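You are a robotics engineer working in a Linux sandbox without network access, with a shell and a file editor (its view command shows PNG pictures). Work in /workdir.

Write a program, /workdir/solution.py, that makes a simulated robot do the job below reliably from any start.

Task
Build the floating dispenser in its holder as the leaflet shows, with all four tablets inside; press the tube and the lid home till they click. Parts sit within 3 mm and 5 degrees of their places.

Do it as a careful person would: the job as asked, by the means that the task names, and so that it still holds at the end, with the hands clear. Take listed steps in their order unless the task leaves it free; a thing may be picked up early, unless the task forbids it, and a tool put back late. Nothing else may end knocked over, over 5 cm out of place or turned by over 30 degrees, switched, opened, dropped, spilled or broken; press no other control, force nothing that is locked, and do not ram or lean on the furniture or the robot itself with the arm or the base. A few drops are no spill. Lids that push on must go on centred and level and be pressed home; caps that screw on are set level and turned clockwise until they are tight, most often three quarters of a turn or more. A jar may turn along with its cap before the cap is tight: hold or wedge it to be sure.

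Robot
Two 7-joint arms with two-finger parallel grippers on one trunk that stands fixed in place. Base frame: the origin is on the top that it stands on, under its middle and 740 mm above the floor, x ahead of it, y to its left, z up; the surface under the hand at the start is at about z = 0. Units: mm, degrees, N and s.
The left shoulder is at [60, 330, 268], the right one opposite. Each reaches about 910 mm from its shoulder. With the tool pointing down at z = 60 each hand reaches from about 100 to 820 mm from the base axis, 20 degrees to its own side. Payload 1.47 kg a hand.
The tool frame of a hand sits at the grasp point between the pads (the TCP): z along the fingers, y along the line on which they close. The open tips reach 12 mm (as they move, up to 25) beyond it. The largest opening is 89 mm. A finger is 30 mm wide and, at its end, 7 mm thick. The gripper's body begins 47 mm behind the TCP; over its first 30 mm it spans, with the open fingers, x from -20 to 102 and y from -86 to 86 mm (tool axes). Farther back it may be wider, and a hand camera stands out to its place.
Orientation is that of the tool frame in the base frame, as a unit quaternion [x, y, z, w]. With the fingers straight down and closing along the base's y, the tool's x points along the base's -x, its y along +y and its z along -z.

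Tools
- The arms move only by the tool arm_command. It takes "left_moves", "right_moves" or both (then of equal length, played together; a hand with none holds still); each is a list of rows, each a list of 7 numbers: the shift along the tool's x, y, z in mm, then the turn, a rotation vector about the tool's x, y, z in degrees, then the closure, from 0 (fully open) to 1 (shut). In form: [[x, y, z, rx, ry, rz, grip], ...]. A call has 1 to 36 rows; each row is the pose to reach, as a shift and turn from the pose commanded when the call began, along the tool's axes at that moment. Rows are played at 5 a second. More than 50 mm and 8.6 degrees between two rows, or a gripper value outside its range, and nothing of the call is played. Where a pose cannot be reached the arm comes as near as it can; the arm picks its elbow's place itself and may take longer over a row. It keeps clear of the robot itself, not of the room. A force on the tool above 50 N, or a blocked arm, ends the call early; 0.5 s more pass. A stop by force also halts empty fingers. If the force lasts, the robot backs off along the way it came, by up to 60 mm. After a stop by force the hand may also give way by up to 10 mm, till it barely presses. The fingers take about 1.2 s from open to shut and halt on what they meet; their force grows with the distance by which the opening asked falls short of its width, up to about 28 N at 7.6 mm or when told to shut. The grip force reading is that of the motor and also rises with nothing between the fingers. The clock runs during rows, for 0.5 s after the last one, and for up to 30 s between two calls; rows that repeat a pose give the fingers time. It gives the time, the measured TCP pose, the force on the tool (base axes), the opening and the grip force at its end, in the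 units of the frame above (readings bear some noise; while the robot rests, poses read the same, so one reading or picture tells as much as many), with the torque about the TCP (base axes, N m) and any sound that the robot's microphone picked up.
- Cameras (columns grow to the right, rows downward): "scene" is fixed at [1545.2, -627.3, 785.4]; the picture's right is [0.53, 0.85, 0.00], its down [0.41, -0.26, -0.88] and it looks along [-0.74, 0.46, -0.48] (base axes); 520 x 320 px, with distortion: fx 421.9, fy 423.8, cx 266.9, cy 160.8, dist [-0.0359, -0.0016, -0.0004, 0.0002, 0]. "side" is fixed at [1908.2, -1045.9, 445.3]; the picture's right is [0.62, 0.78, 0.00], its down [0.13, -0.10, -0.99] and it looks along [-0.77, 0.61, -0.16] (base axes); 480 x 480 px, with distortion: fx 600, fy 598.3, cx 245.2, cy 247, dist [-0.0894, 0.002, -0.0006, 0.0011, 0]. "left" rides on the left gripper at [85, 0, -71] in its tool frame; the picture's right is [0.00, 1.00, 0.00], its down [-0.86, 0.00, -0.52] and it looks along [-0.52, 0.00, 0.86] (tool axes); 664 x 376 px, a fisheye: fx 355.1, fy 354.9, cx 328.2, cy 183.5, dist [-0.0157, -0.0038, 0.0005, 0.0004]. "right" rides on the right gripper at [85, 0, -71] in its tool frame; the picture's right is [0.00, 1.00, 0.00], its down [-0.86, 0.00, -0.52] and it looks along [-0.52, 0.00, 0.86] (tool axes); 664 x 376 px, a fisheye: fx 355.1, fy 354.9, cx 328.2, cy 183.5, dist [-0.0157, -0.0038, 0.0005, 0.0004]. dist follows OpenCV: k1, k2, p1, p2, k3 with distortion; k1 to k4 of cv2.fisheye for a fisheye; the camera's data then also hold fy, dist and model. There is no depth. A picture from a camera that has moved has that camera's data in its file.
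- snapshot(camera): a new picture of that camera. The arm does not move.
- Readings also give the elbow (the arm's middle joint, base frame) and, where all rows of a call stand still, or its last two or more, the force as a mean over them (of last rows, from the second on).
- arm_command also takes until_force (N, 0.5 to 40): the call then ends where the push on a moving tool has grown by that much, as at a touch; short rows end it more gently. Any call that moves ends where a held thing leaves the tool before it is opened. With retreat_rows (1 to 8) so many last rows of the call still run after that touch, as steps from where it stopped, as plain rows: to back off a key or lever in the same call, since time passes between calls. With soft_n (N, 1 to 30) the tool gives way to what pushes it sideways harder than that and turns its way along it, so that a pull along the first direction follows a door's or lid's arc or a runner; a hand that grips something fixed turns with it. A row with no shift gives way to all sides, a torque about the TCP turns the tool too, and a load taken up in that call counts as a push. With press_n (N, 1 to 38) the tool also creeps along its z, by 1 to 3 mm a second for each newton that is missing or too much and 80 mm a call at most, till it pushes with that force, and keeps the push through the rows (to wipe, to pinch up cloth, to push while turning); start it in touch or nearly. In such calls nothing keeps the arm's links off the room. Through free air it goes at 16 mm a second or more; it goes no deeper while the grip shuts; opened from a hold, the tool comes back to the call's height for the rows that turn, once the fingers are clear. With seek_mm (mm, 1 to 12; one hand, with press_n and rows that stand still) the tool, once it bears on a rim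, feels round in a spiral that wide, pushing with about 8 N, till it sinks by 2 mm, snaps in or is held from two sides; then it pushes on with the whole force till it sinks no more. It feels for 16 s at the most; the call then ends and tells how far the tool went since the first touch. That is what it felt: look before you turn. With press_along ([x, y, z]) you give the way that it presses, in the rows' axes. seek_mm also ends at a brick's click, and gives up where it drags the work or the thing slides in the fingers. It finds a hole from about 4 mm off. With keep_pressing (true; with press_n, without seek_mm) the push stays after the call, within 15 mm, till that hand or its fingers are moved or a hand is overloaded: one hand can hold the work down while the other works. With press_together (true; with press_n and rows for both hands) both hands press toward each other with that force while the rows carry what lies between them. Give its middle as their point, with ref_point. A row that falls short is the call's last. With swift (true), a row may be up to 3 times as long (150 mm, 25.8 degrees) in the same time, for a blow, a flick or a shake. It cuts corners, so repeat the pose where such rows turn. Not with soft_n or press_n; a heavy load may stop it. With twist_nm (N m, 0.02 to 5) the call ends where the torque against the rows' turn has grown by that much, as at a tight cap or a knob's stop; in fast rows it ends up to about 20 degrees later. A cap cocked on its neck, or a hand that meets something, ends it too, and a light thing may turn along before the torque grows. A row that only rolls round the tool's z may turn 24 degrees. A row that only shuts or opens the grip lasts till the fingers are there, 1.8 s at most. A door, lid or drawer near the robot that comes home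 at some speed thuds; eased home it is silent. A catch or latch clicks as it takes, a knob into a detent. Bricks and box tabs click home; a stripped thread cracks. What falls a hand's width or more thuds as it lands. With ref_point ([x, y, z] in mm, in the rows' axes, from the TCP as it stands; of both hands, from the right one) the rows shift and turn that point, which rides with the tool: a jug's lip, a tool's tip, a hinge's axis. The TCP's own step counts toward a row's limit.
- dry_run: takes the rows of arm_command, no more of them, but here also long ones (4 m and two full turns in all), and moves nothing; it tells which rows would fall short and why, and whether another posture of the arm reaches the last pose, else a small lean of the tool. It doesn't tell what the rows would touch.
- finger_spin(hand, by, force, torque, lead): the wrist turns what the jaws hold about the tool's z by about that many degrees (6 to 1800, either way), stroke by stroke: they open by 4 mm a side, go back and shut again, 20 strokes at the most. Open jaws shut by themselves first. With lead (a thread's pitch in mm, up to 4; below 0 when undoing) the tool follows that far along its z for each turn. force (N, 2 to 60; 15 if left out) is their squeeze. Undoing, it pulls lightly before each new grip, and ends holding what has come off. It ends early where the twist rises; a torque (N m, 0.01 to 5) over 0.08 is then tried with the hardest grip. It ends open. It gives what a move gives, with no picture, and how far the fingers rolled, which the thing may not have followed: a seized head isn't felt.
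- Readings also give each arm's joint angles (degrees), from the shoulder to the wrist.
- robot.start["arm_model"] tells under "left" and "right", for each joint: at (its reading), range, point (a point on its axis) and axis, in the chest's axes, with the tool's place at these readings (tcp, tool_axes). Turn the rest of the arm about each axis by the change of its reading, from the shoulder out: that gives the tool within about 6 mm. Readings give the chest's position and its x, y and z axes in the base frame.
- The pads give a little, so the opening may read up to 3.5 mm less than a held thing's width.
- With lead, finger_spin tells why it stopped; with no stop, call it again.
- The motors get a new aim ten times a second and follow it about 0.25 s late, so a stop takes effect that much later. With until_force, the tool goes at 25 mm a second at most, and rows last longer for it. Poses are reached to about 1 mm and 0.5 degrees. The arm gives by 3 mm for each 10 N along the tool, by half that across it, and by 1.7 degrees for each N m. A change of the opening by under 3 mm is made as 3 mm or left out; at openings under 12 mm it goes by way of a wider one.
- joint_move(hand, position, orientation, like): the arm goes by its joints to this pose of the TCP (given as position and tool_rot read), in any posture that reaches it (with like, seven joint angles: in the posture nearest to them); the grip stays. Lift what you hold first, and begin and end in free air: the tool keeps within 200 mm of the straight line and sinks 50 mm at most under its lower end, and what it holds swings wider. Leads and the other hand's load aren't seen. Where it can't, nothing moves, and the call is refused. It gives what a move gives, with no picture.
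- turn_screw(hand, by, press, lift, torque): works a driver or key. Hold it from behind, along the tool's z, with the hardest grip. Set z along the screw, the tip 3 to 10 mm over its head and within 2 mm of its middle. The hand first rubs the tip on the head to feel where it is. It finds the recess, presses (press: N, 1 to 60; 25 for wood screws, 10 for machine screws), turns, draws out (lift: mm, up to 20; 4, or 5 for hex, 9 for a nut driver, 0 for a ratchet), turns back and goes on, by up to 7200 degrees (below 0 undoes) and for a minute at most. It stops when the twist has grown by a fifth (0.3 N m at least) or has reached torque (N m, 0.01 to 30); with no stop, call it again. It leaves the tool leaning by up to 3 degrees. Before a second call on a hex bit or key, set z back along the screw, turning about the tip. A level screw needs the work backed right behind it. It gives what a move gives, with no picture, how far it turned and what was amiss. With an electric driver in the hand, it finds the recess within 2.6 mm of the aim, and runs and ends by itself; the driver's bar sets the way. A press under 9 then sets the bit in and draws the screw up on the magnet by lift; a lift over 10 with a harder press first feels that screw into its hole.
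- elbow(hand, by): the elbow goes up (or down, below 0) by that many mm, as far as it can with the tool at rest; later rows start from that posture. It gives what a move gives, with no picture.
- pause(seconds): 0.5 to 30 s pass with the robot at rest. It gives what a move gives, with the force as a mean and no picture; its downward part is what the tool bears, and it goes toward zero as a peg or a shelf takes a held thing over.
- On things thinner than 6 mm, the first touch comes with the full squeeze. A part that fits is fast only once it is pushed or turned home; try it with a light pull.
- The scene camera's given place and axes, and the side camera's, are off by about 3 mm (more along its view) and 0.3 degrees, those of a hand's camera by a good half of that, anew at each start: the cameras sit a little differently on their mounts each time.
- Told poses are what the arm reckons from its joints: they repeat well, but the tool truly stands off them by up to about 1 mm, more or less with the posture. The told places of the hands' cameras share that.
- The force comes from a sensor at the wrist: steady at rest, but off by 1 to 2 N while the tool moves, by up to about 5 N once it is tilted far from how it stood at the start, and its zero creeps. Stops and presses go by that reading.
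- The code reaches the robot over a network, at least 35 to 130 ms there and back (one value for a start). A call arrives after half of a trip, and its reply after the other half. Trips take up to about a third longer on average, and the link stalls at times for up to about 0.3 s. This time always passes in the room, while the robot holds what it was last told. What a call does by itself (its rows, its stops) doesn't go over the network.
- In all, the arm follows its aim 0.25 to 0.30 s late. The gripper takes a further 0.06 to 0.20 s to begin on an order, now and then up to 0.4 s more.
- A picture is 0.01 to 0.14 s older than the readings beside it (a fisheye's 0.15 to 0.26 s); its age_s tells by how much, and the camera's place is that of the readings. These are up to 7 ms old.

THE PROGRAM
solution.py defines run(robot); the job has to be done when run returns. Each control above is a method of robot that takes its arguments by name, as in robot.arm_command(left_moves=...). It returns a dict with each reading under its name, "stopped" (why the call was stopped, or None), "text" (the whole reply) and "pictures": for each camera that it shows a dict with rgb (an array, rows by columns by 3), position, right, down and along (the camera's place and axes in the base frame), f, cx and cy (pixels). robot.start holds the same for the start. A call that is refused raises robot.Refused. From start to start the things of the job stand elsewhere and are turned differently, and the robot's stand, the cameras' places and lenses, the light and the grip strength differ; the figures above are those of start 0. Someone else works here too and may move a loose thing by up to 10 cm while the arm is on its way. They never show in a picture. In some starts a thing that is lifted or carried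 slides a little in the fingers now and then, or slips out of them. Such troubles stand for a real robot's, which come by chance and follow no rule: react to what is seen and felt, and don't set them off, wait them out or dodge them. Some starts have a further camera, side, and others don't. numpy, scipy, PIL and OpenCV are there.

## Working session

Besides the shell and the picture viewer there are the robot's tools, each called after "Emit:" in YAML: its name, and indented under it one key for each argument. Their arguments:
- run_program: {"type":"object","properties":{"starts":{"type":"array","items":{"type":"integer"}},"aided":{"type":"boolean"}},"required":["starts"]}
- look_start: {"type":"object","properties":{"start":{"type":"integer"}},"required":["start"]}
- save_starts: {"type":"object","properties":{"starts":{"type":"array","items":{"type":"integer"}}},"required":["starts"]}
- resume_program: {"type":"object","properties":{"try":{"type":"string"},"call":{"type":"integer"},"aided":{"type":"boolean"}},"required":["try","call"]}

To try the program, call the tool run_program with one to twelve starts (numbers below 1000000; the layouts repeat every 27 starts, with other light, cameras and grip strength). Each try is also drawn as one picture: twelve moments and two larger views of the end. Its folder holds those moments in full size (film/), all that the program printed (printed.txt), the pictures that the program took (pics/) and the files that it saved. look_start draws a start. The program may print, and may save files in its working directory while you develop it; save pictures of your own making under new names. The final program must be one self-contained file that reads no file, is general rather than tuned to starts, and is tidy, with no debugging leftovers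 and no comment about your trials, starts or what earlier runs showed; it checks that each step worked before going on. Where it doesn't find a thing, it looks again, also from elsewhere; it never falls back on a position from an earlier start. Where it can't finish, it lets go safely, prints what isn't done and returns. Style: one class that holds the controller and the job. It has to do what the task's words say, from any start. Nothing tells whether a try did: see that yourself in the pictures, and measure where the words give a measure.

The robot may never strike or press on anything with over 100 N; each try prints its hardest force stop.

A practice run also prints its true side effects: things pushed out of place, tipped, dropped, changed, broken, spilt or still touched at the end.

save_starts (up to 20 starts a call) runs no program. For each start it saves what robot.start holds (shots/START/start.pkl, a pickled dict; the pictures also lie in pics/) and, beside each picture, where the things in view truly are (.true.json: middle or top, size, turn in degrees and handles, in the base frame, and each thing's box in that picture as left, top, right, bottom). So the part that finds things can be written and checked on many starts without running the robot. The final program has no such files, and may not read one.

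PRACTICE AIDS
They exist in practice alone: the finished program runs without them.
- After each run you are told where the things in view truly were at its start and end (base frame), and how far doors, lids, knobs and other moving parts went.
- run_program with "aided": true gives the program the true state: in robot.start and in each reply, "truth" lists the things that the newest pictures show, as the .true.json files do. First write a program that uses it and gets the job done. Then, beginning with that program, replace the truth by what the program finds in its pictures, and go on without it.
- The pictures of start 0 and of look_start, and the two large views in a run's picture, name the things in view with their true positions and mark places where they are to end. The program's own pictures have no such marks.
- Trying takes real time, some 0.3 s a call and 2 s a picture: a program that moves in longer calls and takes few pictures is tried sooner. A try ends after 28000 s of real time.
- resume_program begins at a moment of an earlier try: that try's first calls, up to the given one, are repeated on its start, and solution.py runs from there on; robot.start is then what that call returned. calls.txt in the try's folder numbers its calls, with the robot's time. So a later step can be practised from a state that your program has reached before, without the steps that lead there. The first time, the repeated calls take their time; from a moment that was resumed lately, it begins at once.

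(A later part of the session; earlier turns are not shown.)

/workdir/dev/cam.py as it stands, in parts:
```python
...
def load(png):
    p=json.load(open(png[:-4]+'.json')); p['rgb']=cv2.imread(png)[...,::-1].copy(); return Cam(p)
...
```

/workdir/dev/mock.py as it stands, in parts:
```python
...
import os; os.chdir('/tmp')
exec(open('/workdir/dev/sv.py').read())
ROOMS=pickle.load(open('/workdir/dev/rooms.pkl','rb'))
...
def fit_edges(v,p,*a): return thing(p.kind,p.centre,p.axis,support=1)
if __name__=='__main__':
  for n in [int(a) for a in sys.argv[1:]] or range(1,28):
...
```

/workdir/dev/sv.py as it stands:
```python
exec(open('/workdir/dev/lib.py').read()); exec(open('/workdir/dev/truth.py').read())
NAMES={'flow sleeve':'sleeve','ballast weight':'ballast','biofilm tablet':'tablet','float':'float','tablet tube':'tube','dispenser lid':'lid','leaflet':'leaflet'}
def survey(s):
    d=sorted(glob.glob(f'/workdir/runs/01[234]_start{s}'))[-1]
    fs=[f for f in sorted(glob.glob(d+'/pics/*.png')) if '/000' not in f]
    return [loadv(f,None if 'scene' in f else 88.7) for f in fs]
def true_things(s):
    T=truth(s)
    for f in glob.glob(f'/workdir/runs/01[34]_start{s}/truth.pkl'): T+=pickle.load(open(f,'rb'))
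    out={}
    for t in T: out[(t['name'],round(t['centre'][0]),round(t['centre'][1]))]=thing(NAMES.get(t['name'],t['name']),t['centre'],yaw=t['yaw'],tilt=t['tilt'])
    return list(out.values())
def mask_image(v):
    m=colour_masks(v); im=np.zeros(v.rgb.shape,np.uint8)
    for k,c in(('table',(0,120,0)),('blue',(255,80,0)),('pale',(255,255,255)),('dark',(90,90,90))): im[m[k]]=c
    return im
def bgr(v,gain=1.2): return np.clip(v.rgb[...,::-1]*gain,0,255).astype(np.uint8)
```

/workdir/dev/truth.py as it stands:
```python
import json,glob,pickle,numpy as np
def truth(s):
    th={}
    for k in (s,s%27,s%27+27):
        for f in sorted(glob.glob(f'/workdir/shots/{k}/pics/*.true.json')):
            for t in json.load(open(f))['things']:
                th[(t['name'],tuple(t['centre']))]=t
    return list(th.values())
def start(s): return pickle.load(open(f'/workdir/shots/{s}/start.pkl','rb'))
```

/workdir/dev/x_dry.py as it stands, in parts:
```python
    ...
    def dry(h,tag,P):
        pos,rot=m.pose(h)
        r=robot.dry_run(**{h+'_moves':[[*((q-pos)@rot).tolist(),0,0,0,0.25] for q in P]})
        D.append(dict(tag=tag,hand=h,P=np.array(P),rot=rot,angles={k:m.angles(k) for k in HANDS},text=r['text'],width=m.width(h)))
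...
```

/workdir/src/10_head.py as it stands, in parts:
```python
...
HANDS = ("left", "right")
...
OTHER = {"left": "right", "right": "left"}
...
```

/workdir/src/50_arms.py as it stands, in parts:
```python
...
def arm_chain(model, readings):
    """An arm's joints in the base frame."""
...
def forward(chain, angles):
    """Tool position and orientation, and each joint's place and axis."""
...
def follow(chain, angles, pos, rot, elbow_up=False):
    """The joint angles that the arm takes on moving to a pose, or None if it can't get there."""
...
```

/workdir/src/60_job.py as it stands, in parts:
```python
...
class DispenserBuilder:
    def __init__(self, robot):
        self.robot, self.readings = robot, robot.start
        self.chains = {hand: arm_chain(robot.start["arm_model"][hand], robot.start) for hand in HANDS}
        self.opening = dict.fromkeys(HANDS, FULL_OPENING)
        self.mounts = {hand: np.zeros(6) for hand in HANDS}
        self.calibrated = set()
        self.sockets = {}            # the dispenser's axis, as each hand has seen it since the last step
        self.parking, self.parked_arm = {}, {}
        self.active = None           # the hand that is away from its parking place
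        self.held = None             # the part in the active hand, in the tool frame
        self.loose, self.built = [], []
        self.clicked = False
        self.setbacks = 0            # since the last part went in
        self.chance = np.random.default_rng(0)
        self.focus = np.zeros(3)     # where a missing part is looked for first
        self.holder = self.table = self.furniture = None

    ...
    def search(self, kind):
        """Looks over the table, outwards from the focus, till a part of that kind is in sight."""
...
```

```bash
cd /workdir; cat > dev/d2.py <<'E'
import os,re; os.chdir('/tmp')
exec(open('/workdir/dev/sv.py').read())
D=pickle.load(open('/workdir/runs/019_start12/dry.pkl','rb')); st=start(12); CH={h:arm_chain(st['arm_model'][h],st) for h in HANDS}
rows=[]
for d in D:
    m=re.search(r'\(row (\d+): ([^;]*);',d['text']); h=d['hand']
    k=int(m.group(1))-1 if m else len(d['P']); why=m.group(2) if m else 'ok'
    q=d['angles'][h]; Q=[]
    import builtins
    for p in list(np.linspace(forward(CH[h],q)[0],d['P'][0],8))+list(d['P'][1:k+1]):
        x=follow(CH[h],q,p,d['rot']); q=q if x is None else x; Q.append(x)
    p=d['P'][min(k,len(d['P'])-1)]; S=CH[OTHER[h] if d['tag'][0]=='other' else h].points[0]
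    rows.append(dict(d,k=k,why=why,q=Q[-1],p=p,r=np.hypot(*(p-S)[:2])))
if __name__=='__main__':
  last=None
  for r in rows:
    key=(r['hand'][0],)+r['tag'][:3]
    if key!=last: print(); print(*key,end=': '); last=key
    print(f"z{r['tag'][3]} r{r['r']:.0f} {r['why'].replace('the arm would meet ','')[:12]} J4={'-' if r['q'] is None else round(r['q'][3])}",end=' | ')
E
python dev/d2.py
```

```text
r other -90 0: z30 r290 the robot's  J4=150 | z110 r172 the other ar J4=122 | z220 r214 the other ar J4=123 | z330 r220 the other ar J4=109 | 
r other -65 0: z30 r172 the other ar J4=120 | z110 r172 the other ar J4=118 | z220 r244 the other ar J4=122 | z330 r220 the other ar J4=102 | 
r other -65 180: z30 r172 the other ar J4=120 | z110 r172 the other ar J4=117 | z220 r196 the other ar J4=113 | z330 r166 the other ar J4=92 | 
r other -40 0: z30 r172 the other ar J4=105 | z110 r172 the other ar J4=103 | z220 r238 the other ar J4=101 | z330 r208 the other ar J4=82 | 
r other -40 180: z30 r166 the other ar J4=105 | z110 r172 the other ar J4=104 | z220 r190 the other ar J4=97 | z330 r154 the other ar J4=75 | 
r other -15 0: z30 r178 the robot's  J4=83 | z110 r166 the other ar J4=81 | z220 r196 the other ar J4=69 | z330 r178 the other ar J4=- | 
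r other -15 180: z30 r142 the other ar J4=83 | z110 r142 the other ar J4=81 | z220 r154 the other ar J4=70 | z330 r130 the other ar J4=- | 
r own 45 0: z30 r174 the robot's  J4=- | z110 r125 joint 2, 4 a J4=- | z200 r118 the robot's  J4=171 | 
r own 45 25: z30 r118 the robot's  J4=- | z110 r111 the robot's  J4=173 | z200 r104 the robot's  J4=162 | 
r own 45 50: z30 r118 the robot's  J4=157 | z110 r104 the robot's  J4=159 | z200 r97 the robot's  J4=153 | 
r own 90 0: z30 r174 the robot's  J4=- | z110 r146 the robot's  J4=- | z200 r146 the robot's  J4=170 | 
r own 90 25: z30 r125 the robot's  J4=176 | z110 r111 the robot's  J4=173 | z200 r111 the robot's  J4=161 | 
r own 90 50: z30 r118 the robot's  J4=157 | z110 r104 the robot's  J4=158 | z200 r90 the robot's  J4=154 | 
r own 180 0: z30 r174 the robot's  J4=- | z110 r125 joint 2, 4 a J4=- | z200 r118 the robot's  J4=171 | 
r own 180 25: z30 r90 joint 4 at i J4=- | z110 r83 the robot's  J4=- | z200 r76 the robot's  J4=165 | 
r own 180 50: z30 r90 the robot's  J4=162 | z110 r83 the robot's  J4=162 | z200 r76 the robot's  J4=156 | 
r own 270 0: z30 r174 the robot's  J4=- | z110 r146 the robot's  J4=- | z200 r139 the robot's  J4=170 | 
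r own 270 25: z30 r125 the robot's  J4=176 | z110 r118 the robot's  J4=172 | z200 r111 the robot's  J4=161 | 
r own 270 50: z30 r118 the robot's  J4=157 | z110 r104 the robot's  J4=158 | z200 r90 the robot's  J4=154 | 
l other -90 0: z30 r290 the robot's  J4=150 | z110 r172 the other ar J4=122 | z220 r214 the other ar J4=123 | z330 r220 the other ar J4=109 | 
l other -65 0: z30 r172 the other ar J4=119 | z110 r172 the other ar J4=117 | z220 r244 the other ar J4=121 | z330 r220 the other ar J4=102 | 
l other -65 180: z30 r172 the other ar J4=119 | z110 r172 the other ar J4=117 | z220 r190 the other ar J4=112 | z330 r166 the other ar J4=92 | 
l other -40 0: z30 r172 the robot's  J4=106 | z110 r166 the other ar J4=103 | z220 r238 the other ar J4=101 | z330 r208 the other ar J4=82 | 
l other -40 180: z30 r166 the other ar J4=105 | z110 r172 the other ar J4=103 | z220 r190 the other ar J4=97 | z330 r154 the other ar J4=74 | 
l other -15 0: z30 r178 the robot's  J4=83 | z110 r166 the other ar J4=81 | z220 r196 the other ar J4=69 | z330 r178 the other ar J4=- | 
l other -15 180: z30 r142 the other ar J4=83 | z110 r142 the other ar J4=80 | z220 r154 the other ar J4=70 | z330 r124 the other ar J4=- | 
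l own 90 0: z30 r174 the robot's  J4=- | z110 r146 the robot's  J4=- | z200 r139 the robot's  J4=170 | 
l own 90 25: z30 r125 the robot's  J4=176 | z110 r118 the robot's  J4=172 | z200 r111 the robot's  J4=161 | 
l own 90 50: z30 r118 the robot's  J4=157 | z110 r111 the robot's  J4=157 | z200 r97 the robot's  J4=153 | 
l own 270 0: z30 r174 the robot's  J4=- | z110 r146 the robot's  J4=- | z200 r139 the robot's  J4=170 | 
l own 270 25: z30 r125 the robot's  J4=176 | z110 r118 the robot's  J4=172 | z200 r111 the robot's  J4=161 | 
l own 270 50: z30 r118 the robot's  J4=157 | z110 r111 the robot's  J4=157 | z200 r90 the robot's  J4=154 | 
```

```bash
cd /workdir && ls && wc -l src/*.py && cat dev/build.sh
```

```text
dev
log.txt
pics
runs
shots
solution.py
src
start0
   83 src/10_head.py
  134 src/20_parts.py
  188 src/30_vision.py
  294 src/40_finding.py
  212 src/50_arms.py
  699 src/60_job.py
 1610 total
#!/bin/bash
# usage: build.sh [extra dev files appended]
cd /workdir; cat src/*.py "$@" > solution.py; python -c "import ast;ast.parse(open('/workdir/solution.py').read())"
```

```bash
cd /workdir && cat src/10_head.py src/20_parts.py src/50_arms.py
```

```text
"""Builds the floating dispenser in its holder, in the leaflet's order: flow sleeve, ballast
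weight, tablet tube (pressed home), four tablets, float, lid (pressed home).

Units are mm, degrees and N; positions are in the robot's base frame unless told otherwise.
"""
from itertools import islice
from types import SimpleNamespace

import cv2
import numpy as np
from scipy import ndimage
from scipy.optimize import least_squares
from scipy.spatial.transform import Rotation

# ------------------------------------------------------------------------------------------
# The robot
# ------------------------------------------------------------------------------------------
HANDS = ("left", "right")
SIDE = {"left": 1, "right": -1}
OTHER = {"left": "right", "right": "left"}
UP = np.array([0.0, 0.0, 1.0])
TOOL_DOWN = np.diag([-1.0, 1.0, -1.0])
FULL_OPENING = 89.0
CAMERA_PLACE = np.array([85.0, 0.0, -71.0])
CAMERA_PITCH = 31.1
ROW_SHIFT, ROW_TURN, CALL_ROWS = 42.0, 8.0, 21
STRAIGHTEST_ELBOW = 42.0
SURVEY_POSES = (((400, 170, 410), 0), ((250, 190, 375), -31), ((400, 170, 410), 20), ((330, 120, 470), -10))


def turn(vector):
    """Rotation matrix of a rotation vector in degrees."""
    return Rotation.from_rotvec(vector, degrees=True).as_matrix()


def turn_between(first, second):
    """Rotation vector, in the base frame, that takes one orientation to another."""
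    return Rotation.from_matrix(second @ first.T).as_rotvec(degrees=True)


def unit(vector):
    return vector / (np.linalg.norm(vector, axis=-1, keepdims=True) + 1e-12)


def wrap(angle):
    return (angle + 180.0) % 360.0 - 180.0


def heading(vector):
    return np.degrees(np.arctan2(vector[1], vector[0]))


def level(angle):
    """Horizontal unit vector with the given heading."""
    return np.array([np.cos(np.radians(angle)), np.sin(np.radians(angle)), 0.0])


def slant(axis):
    """Angle between a unit vector and the vertical."""
    return np.degrees(np.arccos(np.clip(axis[2], -1.0, 1.0)))


def attitude(yaw, tilt=0.0):
    """Tool orientation whose camera faces `yaw` and whose fingers lean by `tilt` that way."""
    return turn([0, 0, yaw]) @ turn([0, -tilt, 0]) @ TOOL_DOWN


def yaw_and_tilt(rot):
    yaw = heading(rot[:, 1]) - 90.0
    return yaw, np.degrees(np.arctan2(rot[:, 2] @ level(yaw), -rot[2, 2]))


def frame_along(axis):
    """Any orientation whose z is the given axis."""
    first = unit(np.cross([0.0, 1.0, 0.0] if abs(axis[1]) < 0.9 else [1.0, 0.0, 0.0], axis))
    return np.column_stack([first, np.cross(axis, first), axis])


def tip_reach(opening):
    """How far the finger tips stand beyond the TCP; the fingers swing on 55 mm links."""
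    return np.sqrt(55.0 ** 2 - (opening / 2 - 9.0) ** 2) - 30.0


# ------------------------------------------------------------------------------------------
# The parts
# ------------------------------------------------------------------------------------------
def round_part(colour, section, rims, walls, outline, core, **more):
    """A body of revolution. `section` is its (radius, height) polygon, `rims` are the circles
    that show as edges, `walls` its cylinders (radius, from, to); the circles `outline` bound its
    patch of colour from outside and `core` from inside. Heights are kept from the part's middle."""
    section = np.array(section, float)
    radius, height = section.max(0)
    solid = np.zeros((int(height * 4) + 9, int(radius * 4) + 9), np.uint8)
    cv2.fillPoly(solid, [np.round(section * 4 + [0, 4]).astype(np.int32)], 1)
    solid = cv2.erode(solid, np.ones((5, 5), np.uint8))
    middle = np.array([0.0, height / 2])
    return SimpleNamespace(
        colour=colour, radius=radius, height=height, solid=solid,
        rims=np.array(rims, float) - middle, outline=np.array(outline, float) - middle,
        core=np.array(core, float) - middle,
        walls=np.array(walls, float).reshape(-1, 3) - [0.0, height / 2, height / 2], **more)


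# width: where it is gripped; grip: height of the finger tips over its foot for building it in;
# lowest: the same for shifting or turning it; seat: height of its foot in the finished dispenser.
PARTS = {
    "sleeve": round_part(
        "blue",
        [(0, 0), (25, 0), (26, 1), (26, 58), (23.5, 58), (23.5, 18), (18, 18), (18, 4), (0, 4)],
        rims=[(25.8, 58), (23.5, 58), (25.6, 0.6)], walls=[(26, 2, 56)],
        outline=[(25.6, 0.5), (26, 58)], core=[(25.6, 0.5), (26, 58)],
        width=52.0, grip=36.0, lowest=25.0, seat=12.0),
    "ballast": round_part(
        "pale", [(0, 0), (15.5, 0), (17, 1.5), (17, 11.5), (15.5, 13), (0, 13)],
        rims=[(15.4, 13), (17, 1.5)], walls=[],
        outline=[(17, 2), (17, 12)], core=[(16, 0.5), (16, 12.5)],
        width=34.0, grip=4.5, lowest=3.0, seat=16.5),
    "tube": round_part(
        "pale",
        [(0, 0), (20.5, 0), (22.2, 2), (22.2, 69.5), (28, 69.5), (28, 73.5), (22.2, 73.5),
         (22.2, 125), (20.1, 125), (20.1, 3.5), (0, 3.5)],
        rims=[(20.7, 125), (28, 73.5), (28, 70), (22, 1.5)],
        walls=[(22.2, 4, 68), (22.2, 76, 123)],
        outline=[(21.5, 0.5), (28, 69.5), (28, 73.5), (22.2, 125)], core=[(21.5, 1), (22.2, 125)],
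        width=44.4, grip=76.0, lowest=76.0, seat=30.5),
    "tablet": round_part(
        "pale", [(0, 0), (15.8, 0), (18, 2.3), (18, 13.7), (15.8, 16), (0, 16)],
        rims=[(16, 16), (18, 13.7), (18, 2.3), (16, 0)], walls=[(18, 4, 12)],
        outline=[(17.5, 4), (17.5, 15)], core=[(16.5, 0.5), (16.5, 15.5)],
        width=36.0, grip=7.0, lowest=3.0, seat=34.0),
    "float": round_part(
        "pale",
        [(22.5, 0), (50, 0), (68.4, 9), (68.4, 14), (60, 19), (27.8, 25), (27.8, 38), (22.5, 38)],
        rims=[(27.7, 37.7), (22.5, 37.7), (67.6, 14)], walls=[],
        outline=[(68, 14), (27.8, 38)], core=[(66, 15)],
        width=55.6, grip=27.0, lowest=26.5, seat=104.0),
    "lid": round_part(
        "blue", [(22.7, 0), (26.4, 0), (26.4, 16), (25.4, 17), (0, 17), (0, 13), (22.7, 13)],
        rims=[(26.2, 16.4), (26.2, 0.5), (22.7, 0)], walls=[(26.4, 4, 13)],
        outline=[(26.3, 0.5), (26.3, 16.4)], core=[(26.3, 0.5), (26.3, 16.4)],
        width=52.8, grip=5.0, lowest=3.0, seat=142.5),
}
TOP_RIMS = {"sleeve": [(25.8, 58), (23.5, 58)], "ballast": [(17, 11.5)], "tube": [(22.2, 125), (20.1, 125)],
            "tablet": [(18, 13.7)], "lid": [(26.2, 16.4)]}
BUILD_ORDER = ("sleeve", "ballast", "tube", "tablet", "tablet", "tablet", "tablet", "float", "lid")
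LOOKS_LIKE = {"ballast": "tablet"}
DROPPED_IN = ("ballast", "tablet")
PRESS_FORCES = {"tube": (16, 22, 28, 34), "lid": (12, 16, 20)}
WIDEST_BALLAST = 34.4
FINGER_ROOM = 24.0
TUBE_REST_SLANT = 85.0
TUBE_REST_HEIGHT = 27.3
TINT_LIMIT = 0.33
LOOSE_TOP, LIFT = 60.0, 75.0

PLATE_HALF, PLATE_TOP = 55.0, 12.0
BOLT_OFFSET, BOLT_TOP = 42.9, 14.5
SOCKET_RADIUS, SOCKET_TOP = 33.5, 34.0
LEAFLET_HALF, LEAFLET_DEPTH, LEAFLET_TOP, LEAFLET_LEAN = 210.0, 193.0, 265.0, 27.0
WALL_GAP = 10.0


def thing(kind, centre, axis=UP, **more):
    return SimpleNamespace(kind=kind, centre=np.array(centre, float), axis=np.array(axis, float), **more)


def seen_from_above(kind):
    """A part's shape with only those edges that show once it is built in."""
    shape = PARTS[kind]
    return SimpleNamespace(**{**vars(shape), "rims": np.array(TOP_RIMS[kind]) - [0.0, shape.height / 2], "walls": []})


def top_of(part):
    return part.centre[2] + PARTS[part.kind].height / 2


def foot_of(part):
    return part.centre[2] - PARTS[part.kind].height / 2


def circles(radii_and_heights, count):
    """Points and tangents on circles round the z axis."""
    angle = np.linspace(0, 2 * np.pi, count, endpoint=False)
    radius, height = np.asarray(radii_and_heights, float).T[:, :, None]
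    points = np.stack([radius * np.cos(angle), radius * np.sin(angle), height + 0 * angle], -1)
    tangents = np.broadcast_to(np.stack([-np.sin(angle), np.cos(angle), 0 * angle], -1), points.shape)
    return points.reshape(-1, 3), tangents.reshape(-1, 3)


def visible_edges(shape, centre, axis, eye):
    """Points and tangents on those edges of a part that can be seen from `eye`."""
    frame = frame_along(axis)
    eye = (eye - centre) @ frame
    points, tangents = ([each] for each in circles(shape.rims, 72))
    for radius, low, high in shape.walls:
        away = np.hypot(eye[0], eye[1])
        if away > 1.2 * radius:
            heights = np.arange(low, high, 2.5)
            for side in (-1, 1):
                foot = radius * level(heading(eye) + side * np.degrees(np.arccos(radius / away)))
                points.append(foot + heights[:, None] * UP)
                tangents.append(np.tile(UP, (len(heights), 1)))
    points, tangents = np.vstack(points), np.vstack(tangents)
    steps = np.arange(0.5, np.hypot(2 * shape.radius, shape.height), 1.0)
    sight = points[:, None] + unit(eye - points)[:, None] * steps[:, None]
    rows = np.clip((sight[..., 2] + shape.height / 2) * 4 + 4.5, 0, shape.solid.shape[0] - 1)
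    columns = np.minimum(np.hypot(sight[..., 0], sight[..., 1]) * 4 + 0.5, shape.solid.shape[1] - 1)
    seen = ~shape.solid[rows.astype(int), columns.astype(int)].any(1)
    return points[seen] @ frame.T + centre, tangents[seen] @ frame.T


def bolt_places(holder):
    """The four bolt heads of a holder given as (x, y, yaw)."""
    return np.array([[holder[0], holder[1], BOLT_TOP] + np.sqrt(2) * BOLT_OFFSET * level(holder[2] + angle)
                     for angle in (45, 135, 225, 315)])


# ------------------------------------------------------------------------------------------
# Arm postures and free space
# ------------------------------------------------------------------------------------------
def arm_chain(model, readings):
    """An arm's joints in the base frame."""
    chest, chest_axes = np.array(readings["chest position"], float), np.array(readings["chest axes"], float)
    axes = unit(np.array(model["axis"], float) @ chest_axes)
    cross = np.array([np.cross(np.eye(3), axis) for axis in axes])
    return SimpleNamespace(
        zero=np.array(model["at"], float), limits=np.array(model["range"], float), axes=axes, cross=cross,
        square=cross @ cross, points=np.array(model["point"], float) @ chest_axes + chest,
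        tcp=np.array(model["tcp"], float) @ chest_axes + chest,
        rot=(np.array(model["tool_axes"], float) @ chest_axes).T)


def forward(chain, angles):
    """Tool position and orientation, and each joint's place and axis."""
    change = np.radians(angles - chain.zero)[:, None, None]
    turns = np.eye(3) + np.sin(change) * chain.cross + (1 - np.cos(change)) * chain.square
    rot, shift, points, axes = np.eye(3), np.zeros(3), np.empty((7, 3)), np.empty((7, 3))
    for index in range(7):
        points[index], axes[index] = rot @ chain.points[index] + shift, rot @ chain.axes[index]
        rot = rot @ turns[index]
        shift = points[index] - rot @ chain.points[index]
    return rot @ chain.tcp + shift, rot @ chain.rot, points, axes


def follow(chain, angles, pos, rot, elbow_up=False):
    """The joint angles that the arm takes on moving to a pose, or None if it can't get there."""
    for _ in range(25 if elbow_up else 6):
        tcp, now, points, axes = forward(chain, angles)
        error = np.concatenate([(pos - tcp) / 300, np.radians(turn_between(now, rot))])
        jacobian = np.vstack([np.cross(axes, tcp - points).T / 300, axes.T])
        if elbow_up:
            error, jacobian = np.append(error, -np.radians(angles[2])), np.vstack([jacobian, np.eye(7)[2]])
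        if np.linalg.norm(error) < 2e-3:
            inside = (angles > chain.limits[:, 0] + 5).all() and (angles < chain.limits[:, 1] - 5).all()
            return angles if inside and angles[3] > STRAIGHTEST_ELBOW else None
        step = np.degrees(jacobian.T @ np.linalg.solve(jacobian @ jacobian.T + 1e-5 * np.eye(len(error)), error))
        angles = angles + step / max(1.0, abs(step).max() / 25)
    return None


def polar(chain, hand, pos, rot):
    """A pose as azimuth about the shoulder, radius, height, wrist roll and tilt."""
    offset, (yaw, tilt) = pos - chain.points[0], yaw_and_tilt(rot)
    azimuth = heading(offset)
    return np.array([azimuth, np.hypot(*offset[:2]), pos[2], SIDE[hand] * (yaw - azimuth) % 360, tilt])


def cartesian(chain, hand, place):
    azimuth, radius, height, roll, tilt = place
    pos = chain.points[0] * [1, 1, 0] + radius * level(azimuth) + height * UP
    return pos, attitude(azimuth + SIDE[hand] * roll, tilt)


def natural_posture(chain, hand, pos, rot):
    """Joint angles for a pose with the elbow up, or None."""
    azimuth, _, _, roll, _ = polar(chain, hand, pos, rot)
    return follow(chain, np.array([-SIDE[hand] * azimuth, 10, 0, 110, 0, 60, roll - 180.0]), pos, rot, True)


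def ways_between(begin, end):
    """Lines through polar places from one to another: the direct one, then ever wider detours."""
    yield begin, end
    top = max(begin[2], end[2])
    for height in (top, top + 50, 240, top + 110, 310, top + 200):
        for widest, nearest, farthest, lean in ((180, 0, 999, 1), (180, 300, 560, 1), (50, 400, 520, 1),
                                                (50, 380, 480, 0), (180, 520, 560, 0)):
            yield begin, *(np.array([np.clip(each[0], -widest, widest), np.clip(each[1], nearest, farthest), height,
                                     each[3], each[4] * lean]) for each in (begin, end)), end


def sweep(chain, hand, begin, end):
    """Poses a row apart on the line between two polar places."""
    change = end - begin
    length = np.linalg.norm([np.radians(change[0]) * max(begin[1], end[1]), change[1], change[2]])
    rotation = np.hypot(change[0] + SIDE[hand] * change[3], change[4])
    count = int(np.ceil(max(length / ROW_SHIFT, rotation / ROW_TURN) - 0.01))
    return [cartesian(chain, hand, begin + change * step / count) for step in range(1, count + 1)]


def hand_balls(opening):
    """The fingers and the rest of the hand as balls (x, y, z, radius) in the tool frame."""
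    tip, half = tip_reach(opening), opening / 2
    fingers = [(x, side * (half + 3.5), tip - back, 4) for side in (-1, 1) for x in (-11, 0, 11) for back in (4, 14)]
    fingers += [(x, side * (half + 7), tip - back, 8) for side in (-1, 1) for x in (-8, 8) for back in (27, 42)]
    body = [(0, side * (half + 22), z, 20) for side in (-1, 1) for z in (-45, -68)]
    body += [(0, y, -88, 38) for y in (-25, 25)] + [(0, 0, -130, 48), (0, 0, -180, 52), (55, 0, -110, 20)]
    body += [(84, y, z, 21) for y in (-14, 14) for z in (-68, -85)]
    return np.array(fingers, float), np.array(body, float)


def arm_balls(chain, angles):
    """The upper arm, the elbow's housings, the forearm and the wrist as balls."""
    _, _, points, axes = forward(chain, angles)
    shoulder, elbow, wrist = points[1], points[3], points[5]
    shares = np.linspace(0, 1, 6)[1:, None]
    centres = [shoulder + shares * (elbow - shoulder), elbow + shares * (wrist - elbow),
               elbow + 55 * axes[3], elbow - 45 * axes[3], wrist + 40 * axes[5], wrist - 40 * axes[5], points[6]]
    return np.column_stack([np.vstack(centres), [75] * 5 + [85, 80, 70, 60, 60] + [50] * 4 + [55]])


def placed_balls(balls, pos, rot):
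    return np.column_stack([balls[:, :3] @ rot.T + pos, balls[:, 3]])


def drum(centre, axis, radius, height):
    """Distance function of a cylinder."""
    def distance(points):
        along = (points - centre) @ axis
        out = np.linalg.norm(points - centre - along[:, None] * axis, axis=1) - radius
        over = abs(along) - height / 2
        return np.hypot(np.maximum(out, 0), np.maximum(over, 0)) + np.minimum(np.maximum(out, over), 0)
    return distance


def block(faces):
    """Distance function of a convex solid given as (point, outward normal) of each face."""
    normals = np.array([normal for _, normal in faces])
    offsets = np.array([np.dot(point, normal) for point, normal in faces])
    return lambda points: (points @ normals.T - offsets).max(1)


def ball_cluster(balls):
    return lambda points: (np.linalg.norm(points[:, None] - balls[:, :3], axis=-1) - balls[:, 3]).min(1)


def box(low, high, centre=(0.0, 0.0, 0.0), yaw=0.0):
    axes = turn([0, 0, yaw]).T
    return [(centre + np.array(corner) @ axes, sign * axis) for corner, sign in ((low, -1), (high, 1)) for axis in axes]


def part_solid(part):
    return drum(part.centre, part.axis, PARTS[part.kind].radius, PARTS[part.kind].height)


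def floor_at(height):
    return block([(height * UP, UP)])


def furniture(holder, leaflet, wall):
    """Distance functions of the leaflet, the wall, the holder and the robot's camera mast."""
    edge, lean = np.array([*leaflet[:2], 0.0]), np.radians(LEAFLET_LEAN)
    board = (edge, np.sin(lean) * UP - np.cos(lean) * level(leaflet[2]))
    centre = np.array([*holder[:2], 0.0])
    return dict(
        leaflet=block(box((-5, -LEAFLET_HALF - 5, -99), (LEAFLET_DEPTH, LEAFLET_HALF + 5, LEAFLET_TOP), edge, leaflet[2])
                      + [board]),
        wall=block([(wall[0] * wall[1], -wall[0])]),
        plate=block(box((-PLATE_HALF, -PLATE_HALF, -99), (PLATE_HALF, PLATE_HALF, BOLT_TOP), centre, holder[2])),
        socket=drum(centre, UP, SOCKET_RADIUS, 2 * SOCKET_TOP),
        mast_foot=drum(np.zeros(3), UP, 53, 90), mast_plate=block(box((-130, -28, 75), (79, 28, 107))),
        mast=drum(np.array([-85.0, 0.0, 400.0]), unit(np.array([-85.0, 0.0, 294.0])), 24, 720))


def clearances(balls, obstacles):
    """Least gap to each obstacle, for each of several sets of balls."""
    flat = np.reshape(balls, (-1, 4))
    return np.array([(distance(flat[:, :3]) - flat[:, 3]).reshape(len(balls), -1).min(1) for distance in obstacles])


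def is_clear(gaps, room):
    """Whether a move keeps that much room, or no less than it has at its ends."""
    return (gaps.min(1) > np.minimum(gaps[:, [0, -1]].min(1) - 2, room)).all()


def grasp_position(part, rot, lowest):
    """Where the TCP goes to take a part across its axis, the fingers ending `lowest` short of its far end."""
    shape = PARTS[part.kind]
    far = -part.axis if part.axis @ rot[:, 2] < 0.1 else part.axis
    sin, cos = abs(far @ rot[:, 0]), max(far @ rot[:, 2], 1e-3)
    aside, depth = min(10.0, 15 * sin / cos), 10 * sin ** 2
    pad = [np.sign(far @ rot[:, 0]) * aside, 0.0, tip_reach(shape.width) - depth]
    pos = part.centre + far * (shape.height / 2 - lowest - (15 - aside) * sin - depth * cos) - rot @ pad
    corner = pos[2] + tip_reach(shape.width) * rot[2, 2] - 15 * abs(rot[2, 0])
    return pos + UP * max(0.0, 3.0 - corner)


def hover_position(part, pos, rot):
    """The place clear of the table's things from which the hand goes to `pos` at a part."""
    way = unit(UP - rot[:, 2])
    top = part.centre[2] + (PARTS[part.kind].radius if is_lying(part) else PARTS[part.kind].height / 2)
    return pos + way * max(40.0, (max(LOOSE_TOP + 45, top + 50) - pos[2]) / way[2])


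def in_tool(part, pos, rot):
    return thing(part.kind, (part.centre - pos) @ rot, part.axis @ rot)


def in_base(part, pos, rot):
    return thing(part.kind, pos + rot @ part.centre, rot @ part.axis)


def righting_tilt(held, goal=0.0):
    """The least tilt of the tool at which the axis of the part that it holds slants by `goal`."""
    axis = TOOL_DOWN @ held.axis
    lean = np.degrees(np.arctan2(axis[0], axis[2]))
    return min(wrap(lean - goal), wrap(lean + goal), key=abs)


def part_balls(part):
    points = circles(PARTS[part.kind].outline, 12)[0] @ frame_along(part.axis).T + part.centre
    return np.column_stack([points, np.full(len(points), 2.0)])


def looking_at(point, distance, rot, off_axis):
    """TCP position from which the hand's camera sees a point so many degrees off the fingers' direction."""
    sight = rot @ [-np.sin(np.radians(off_axis)), 0.0, np.cos(np.radians(off_axis))]
    return point - distance * sight - rot @ CAMERA_PLACE
```

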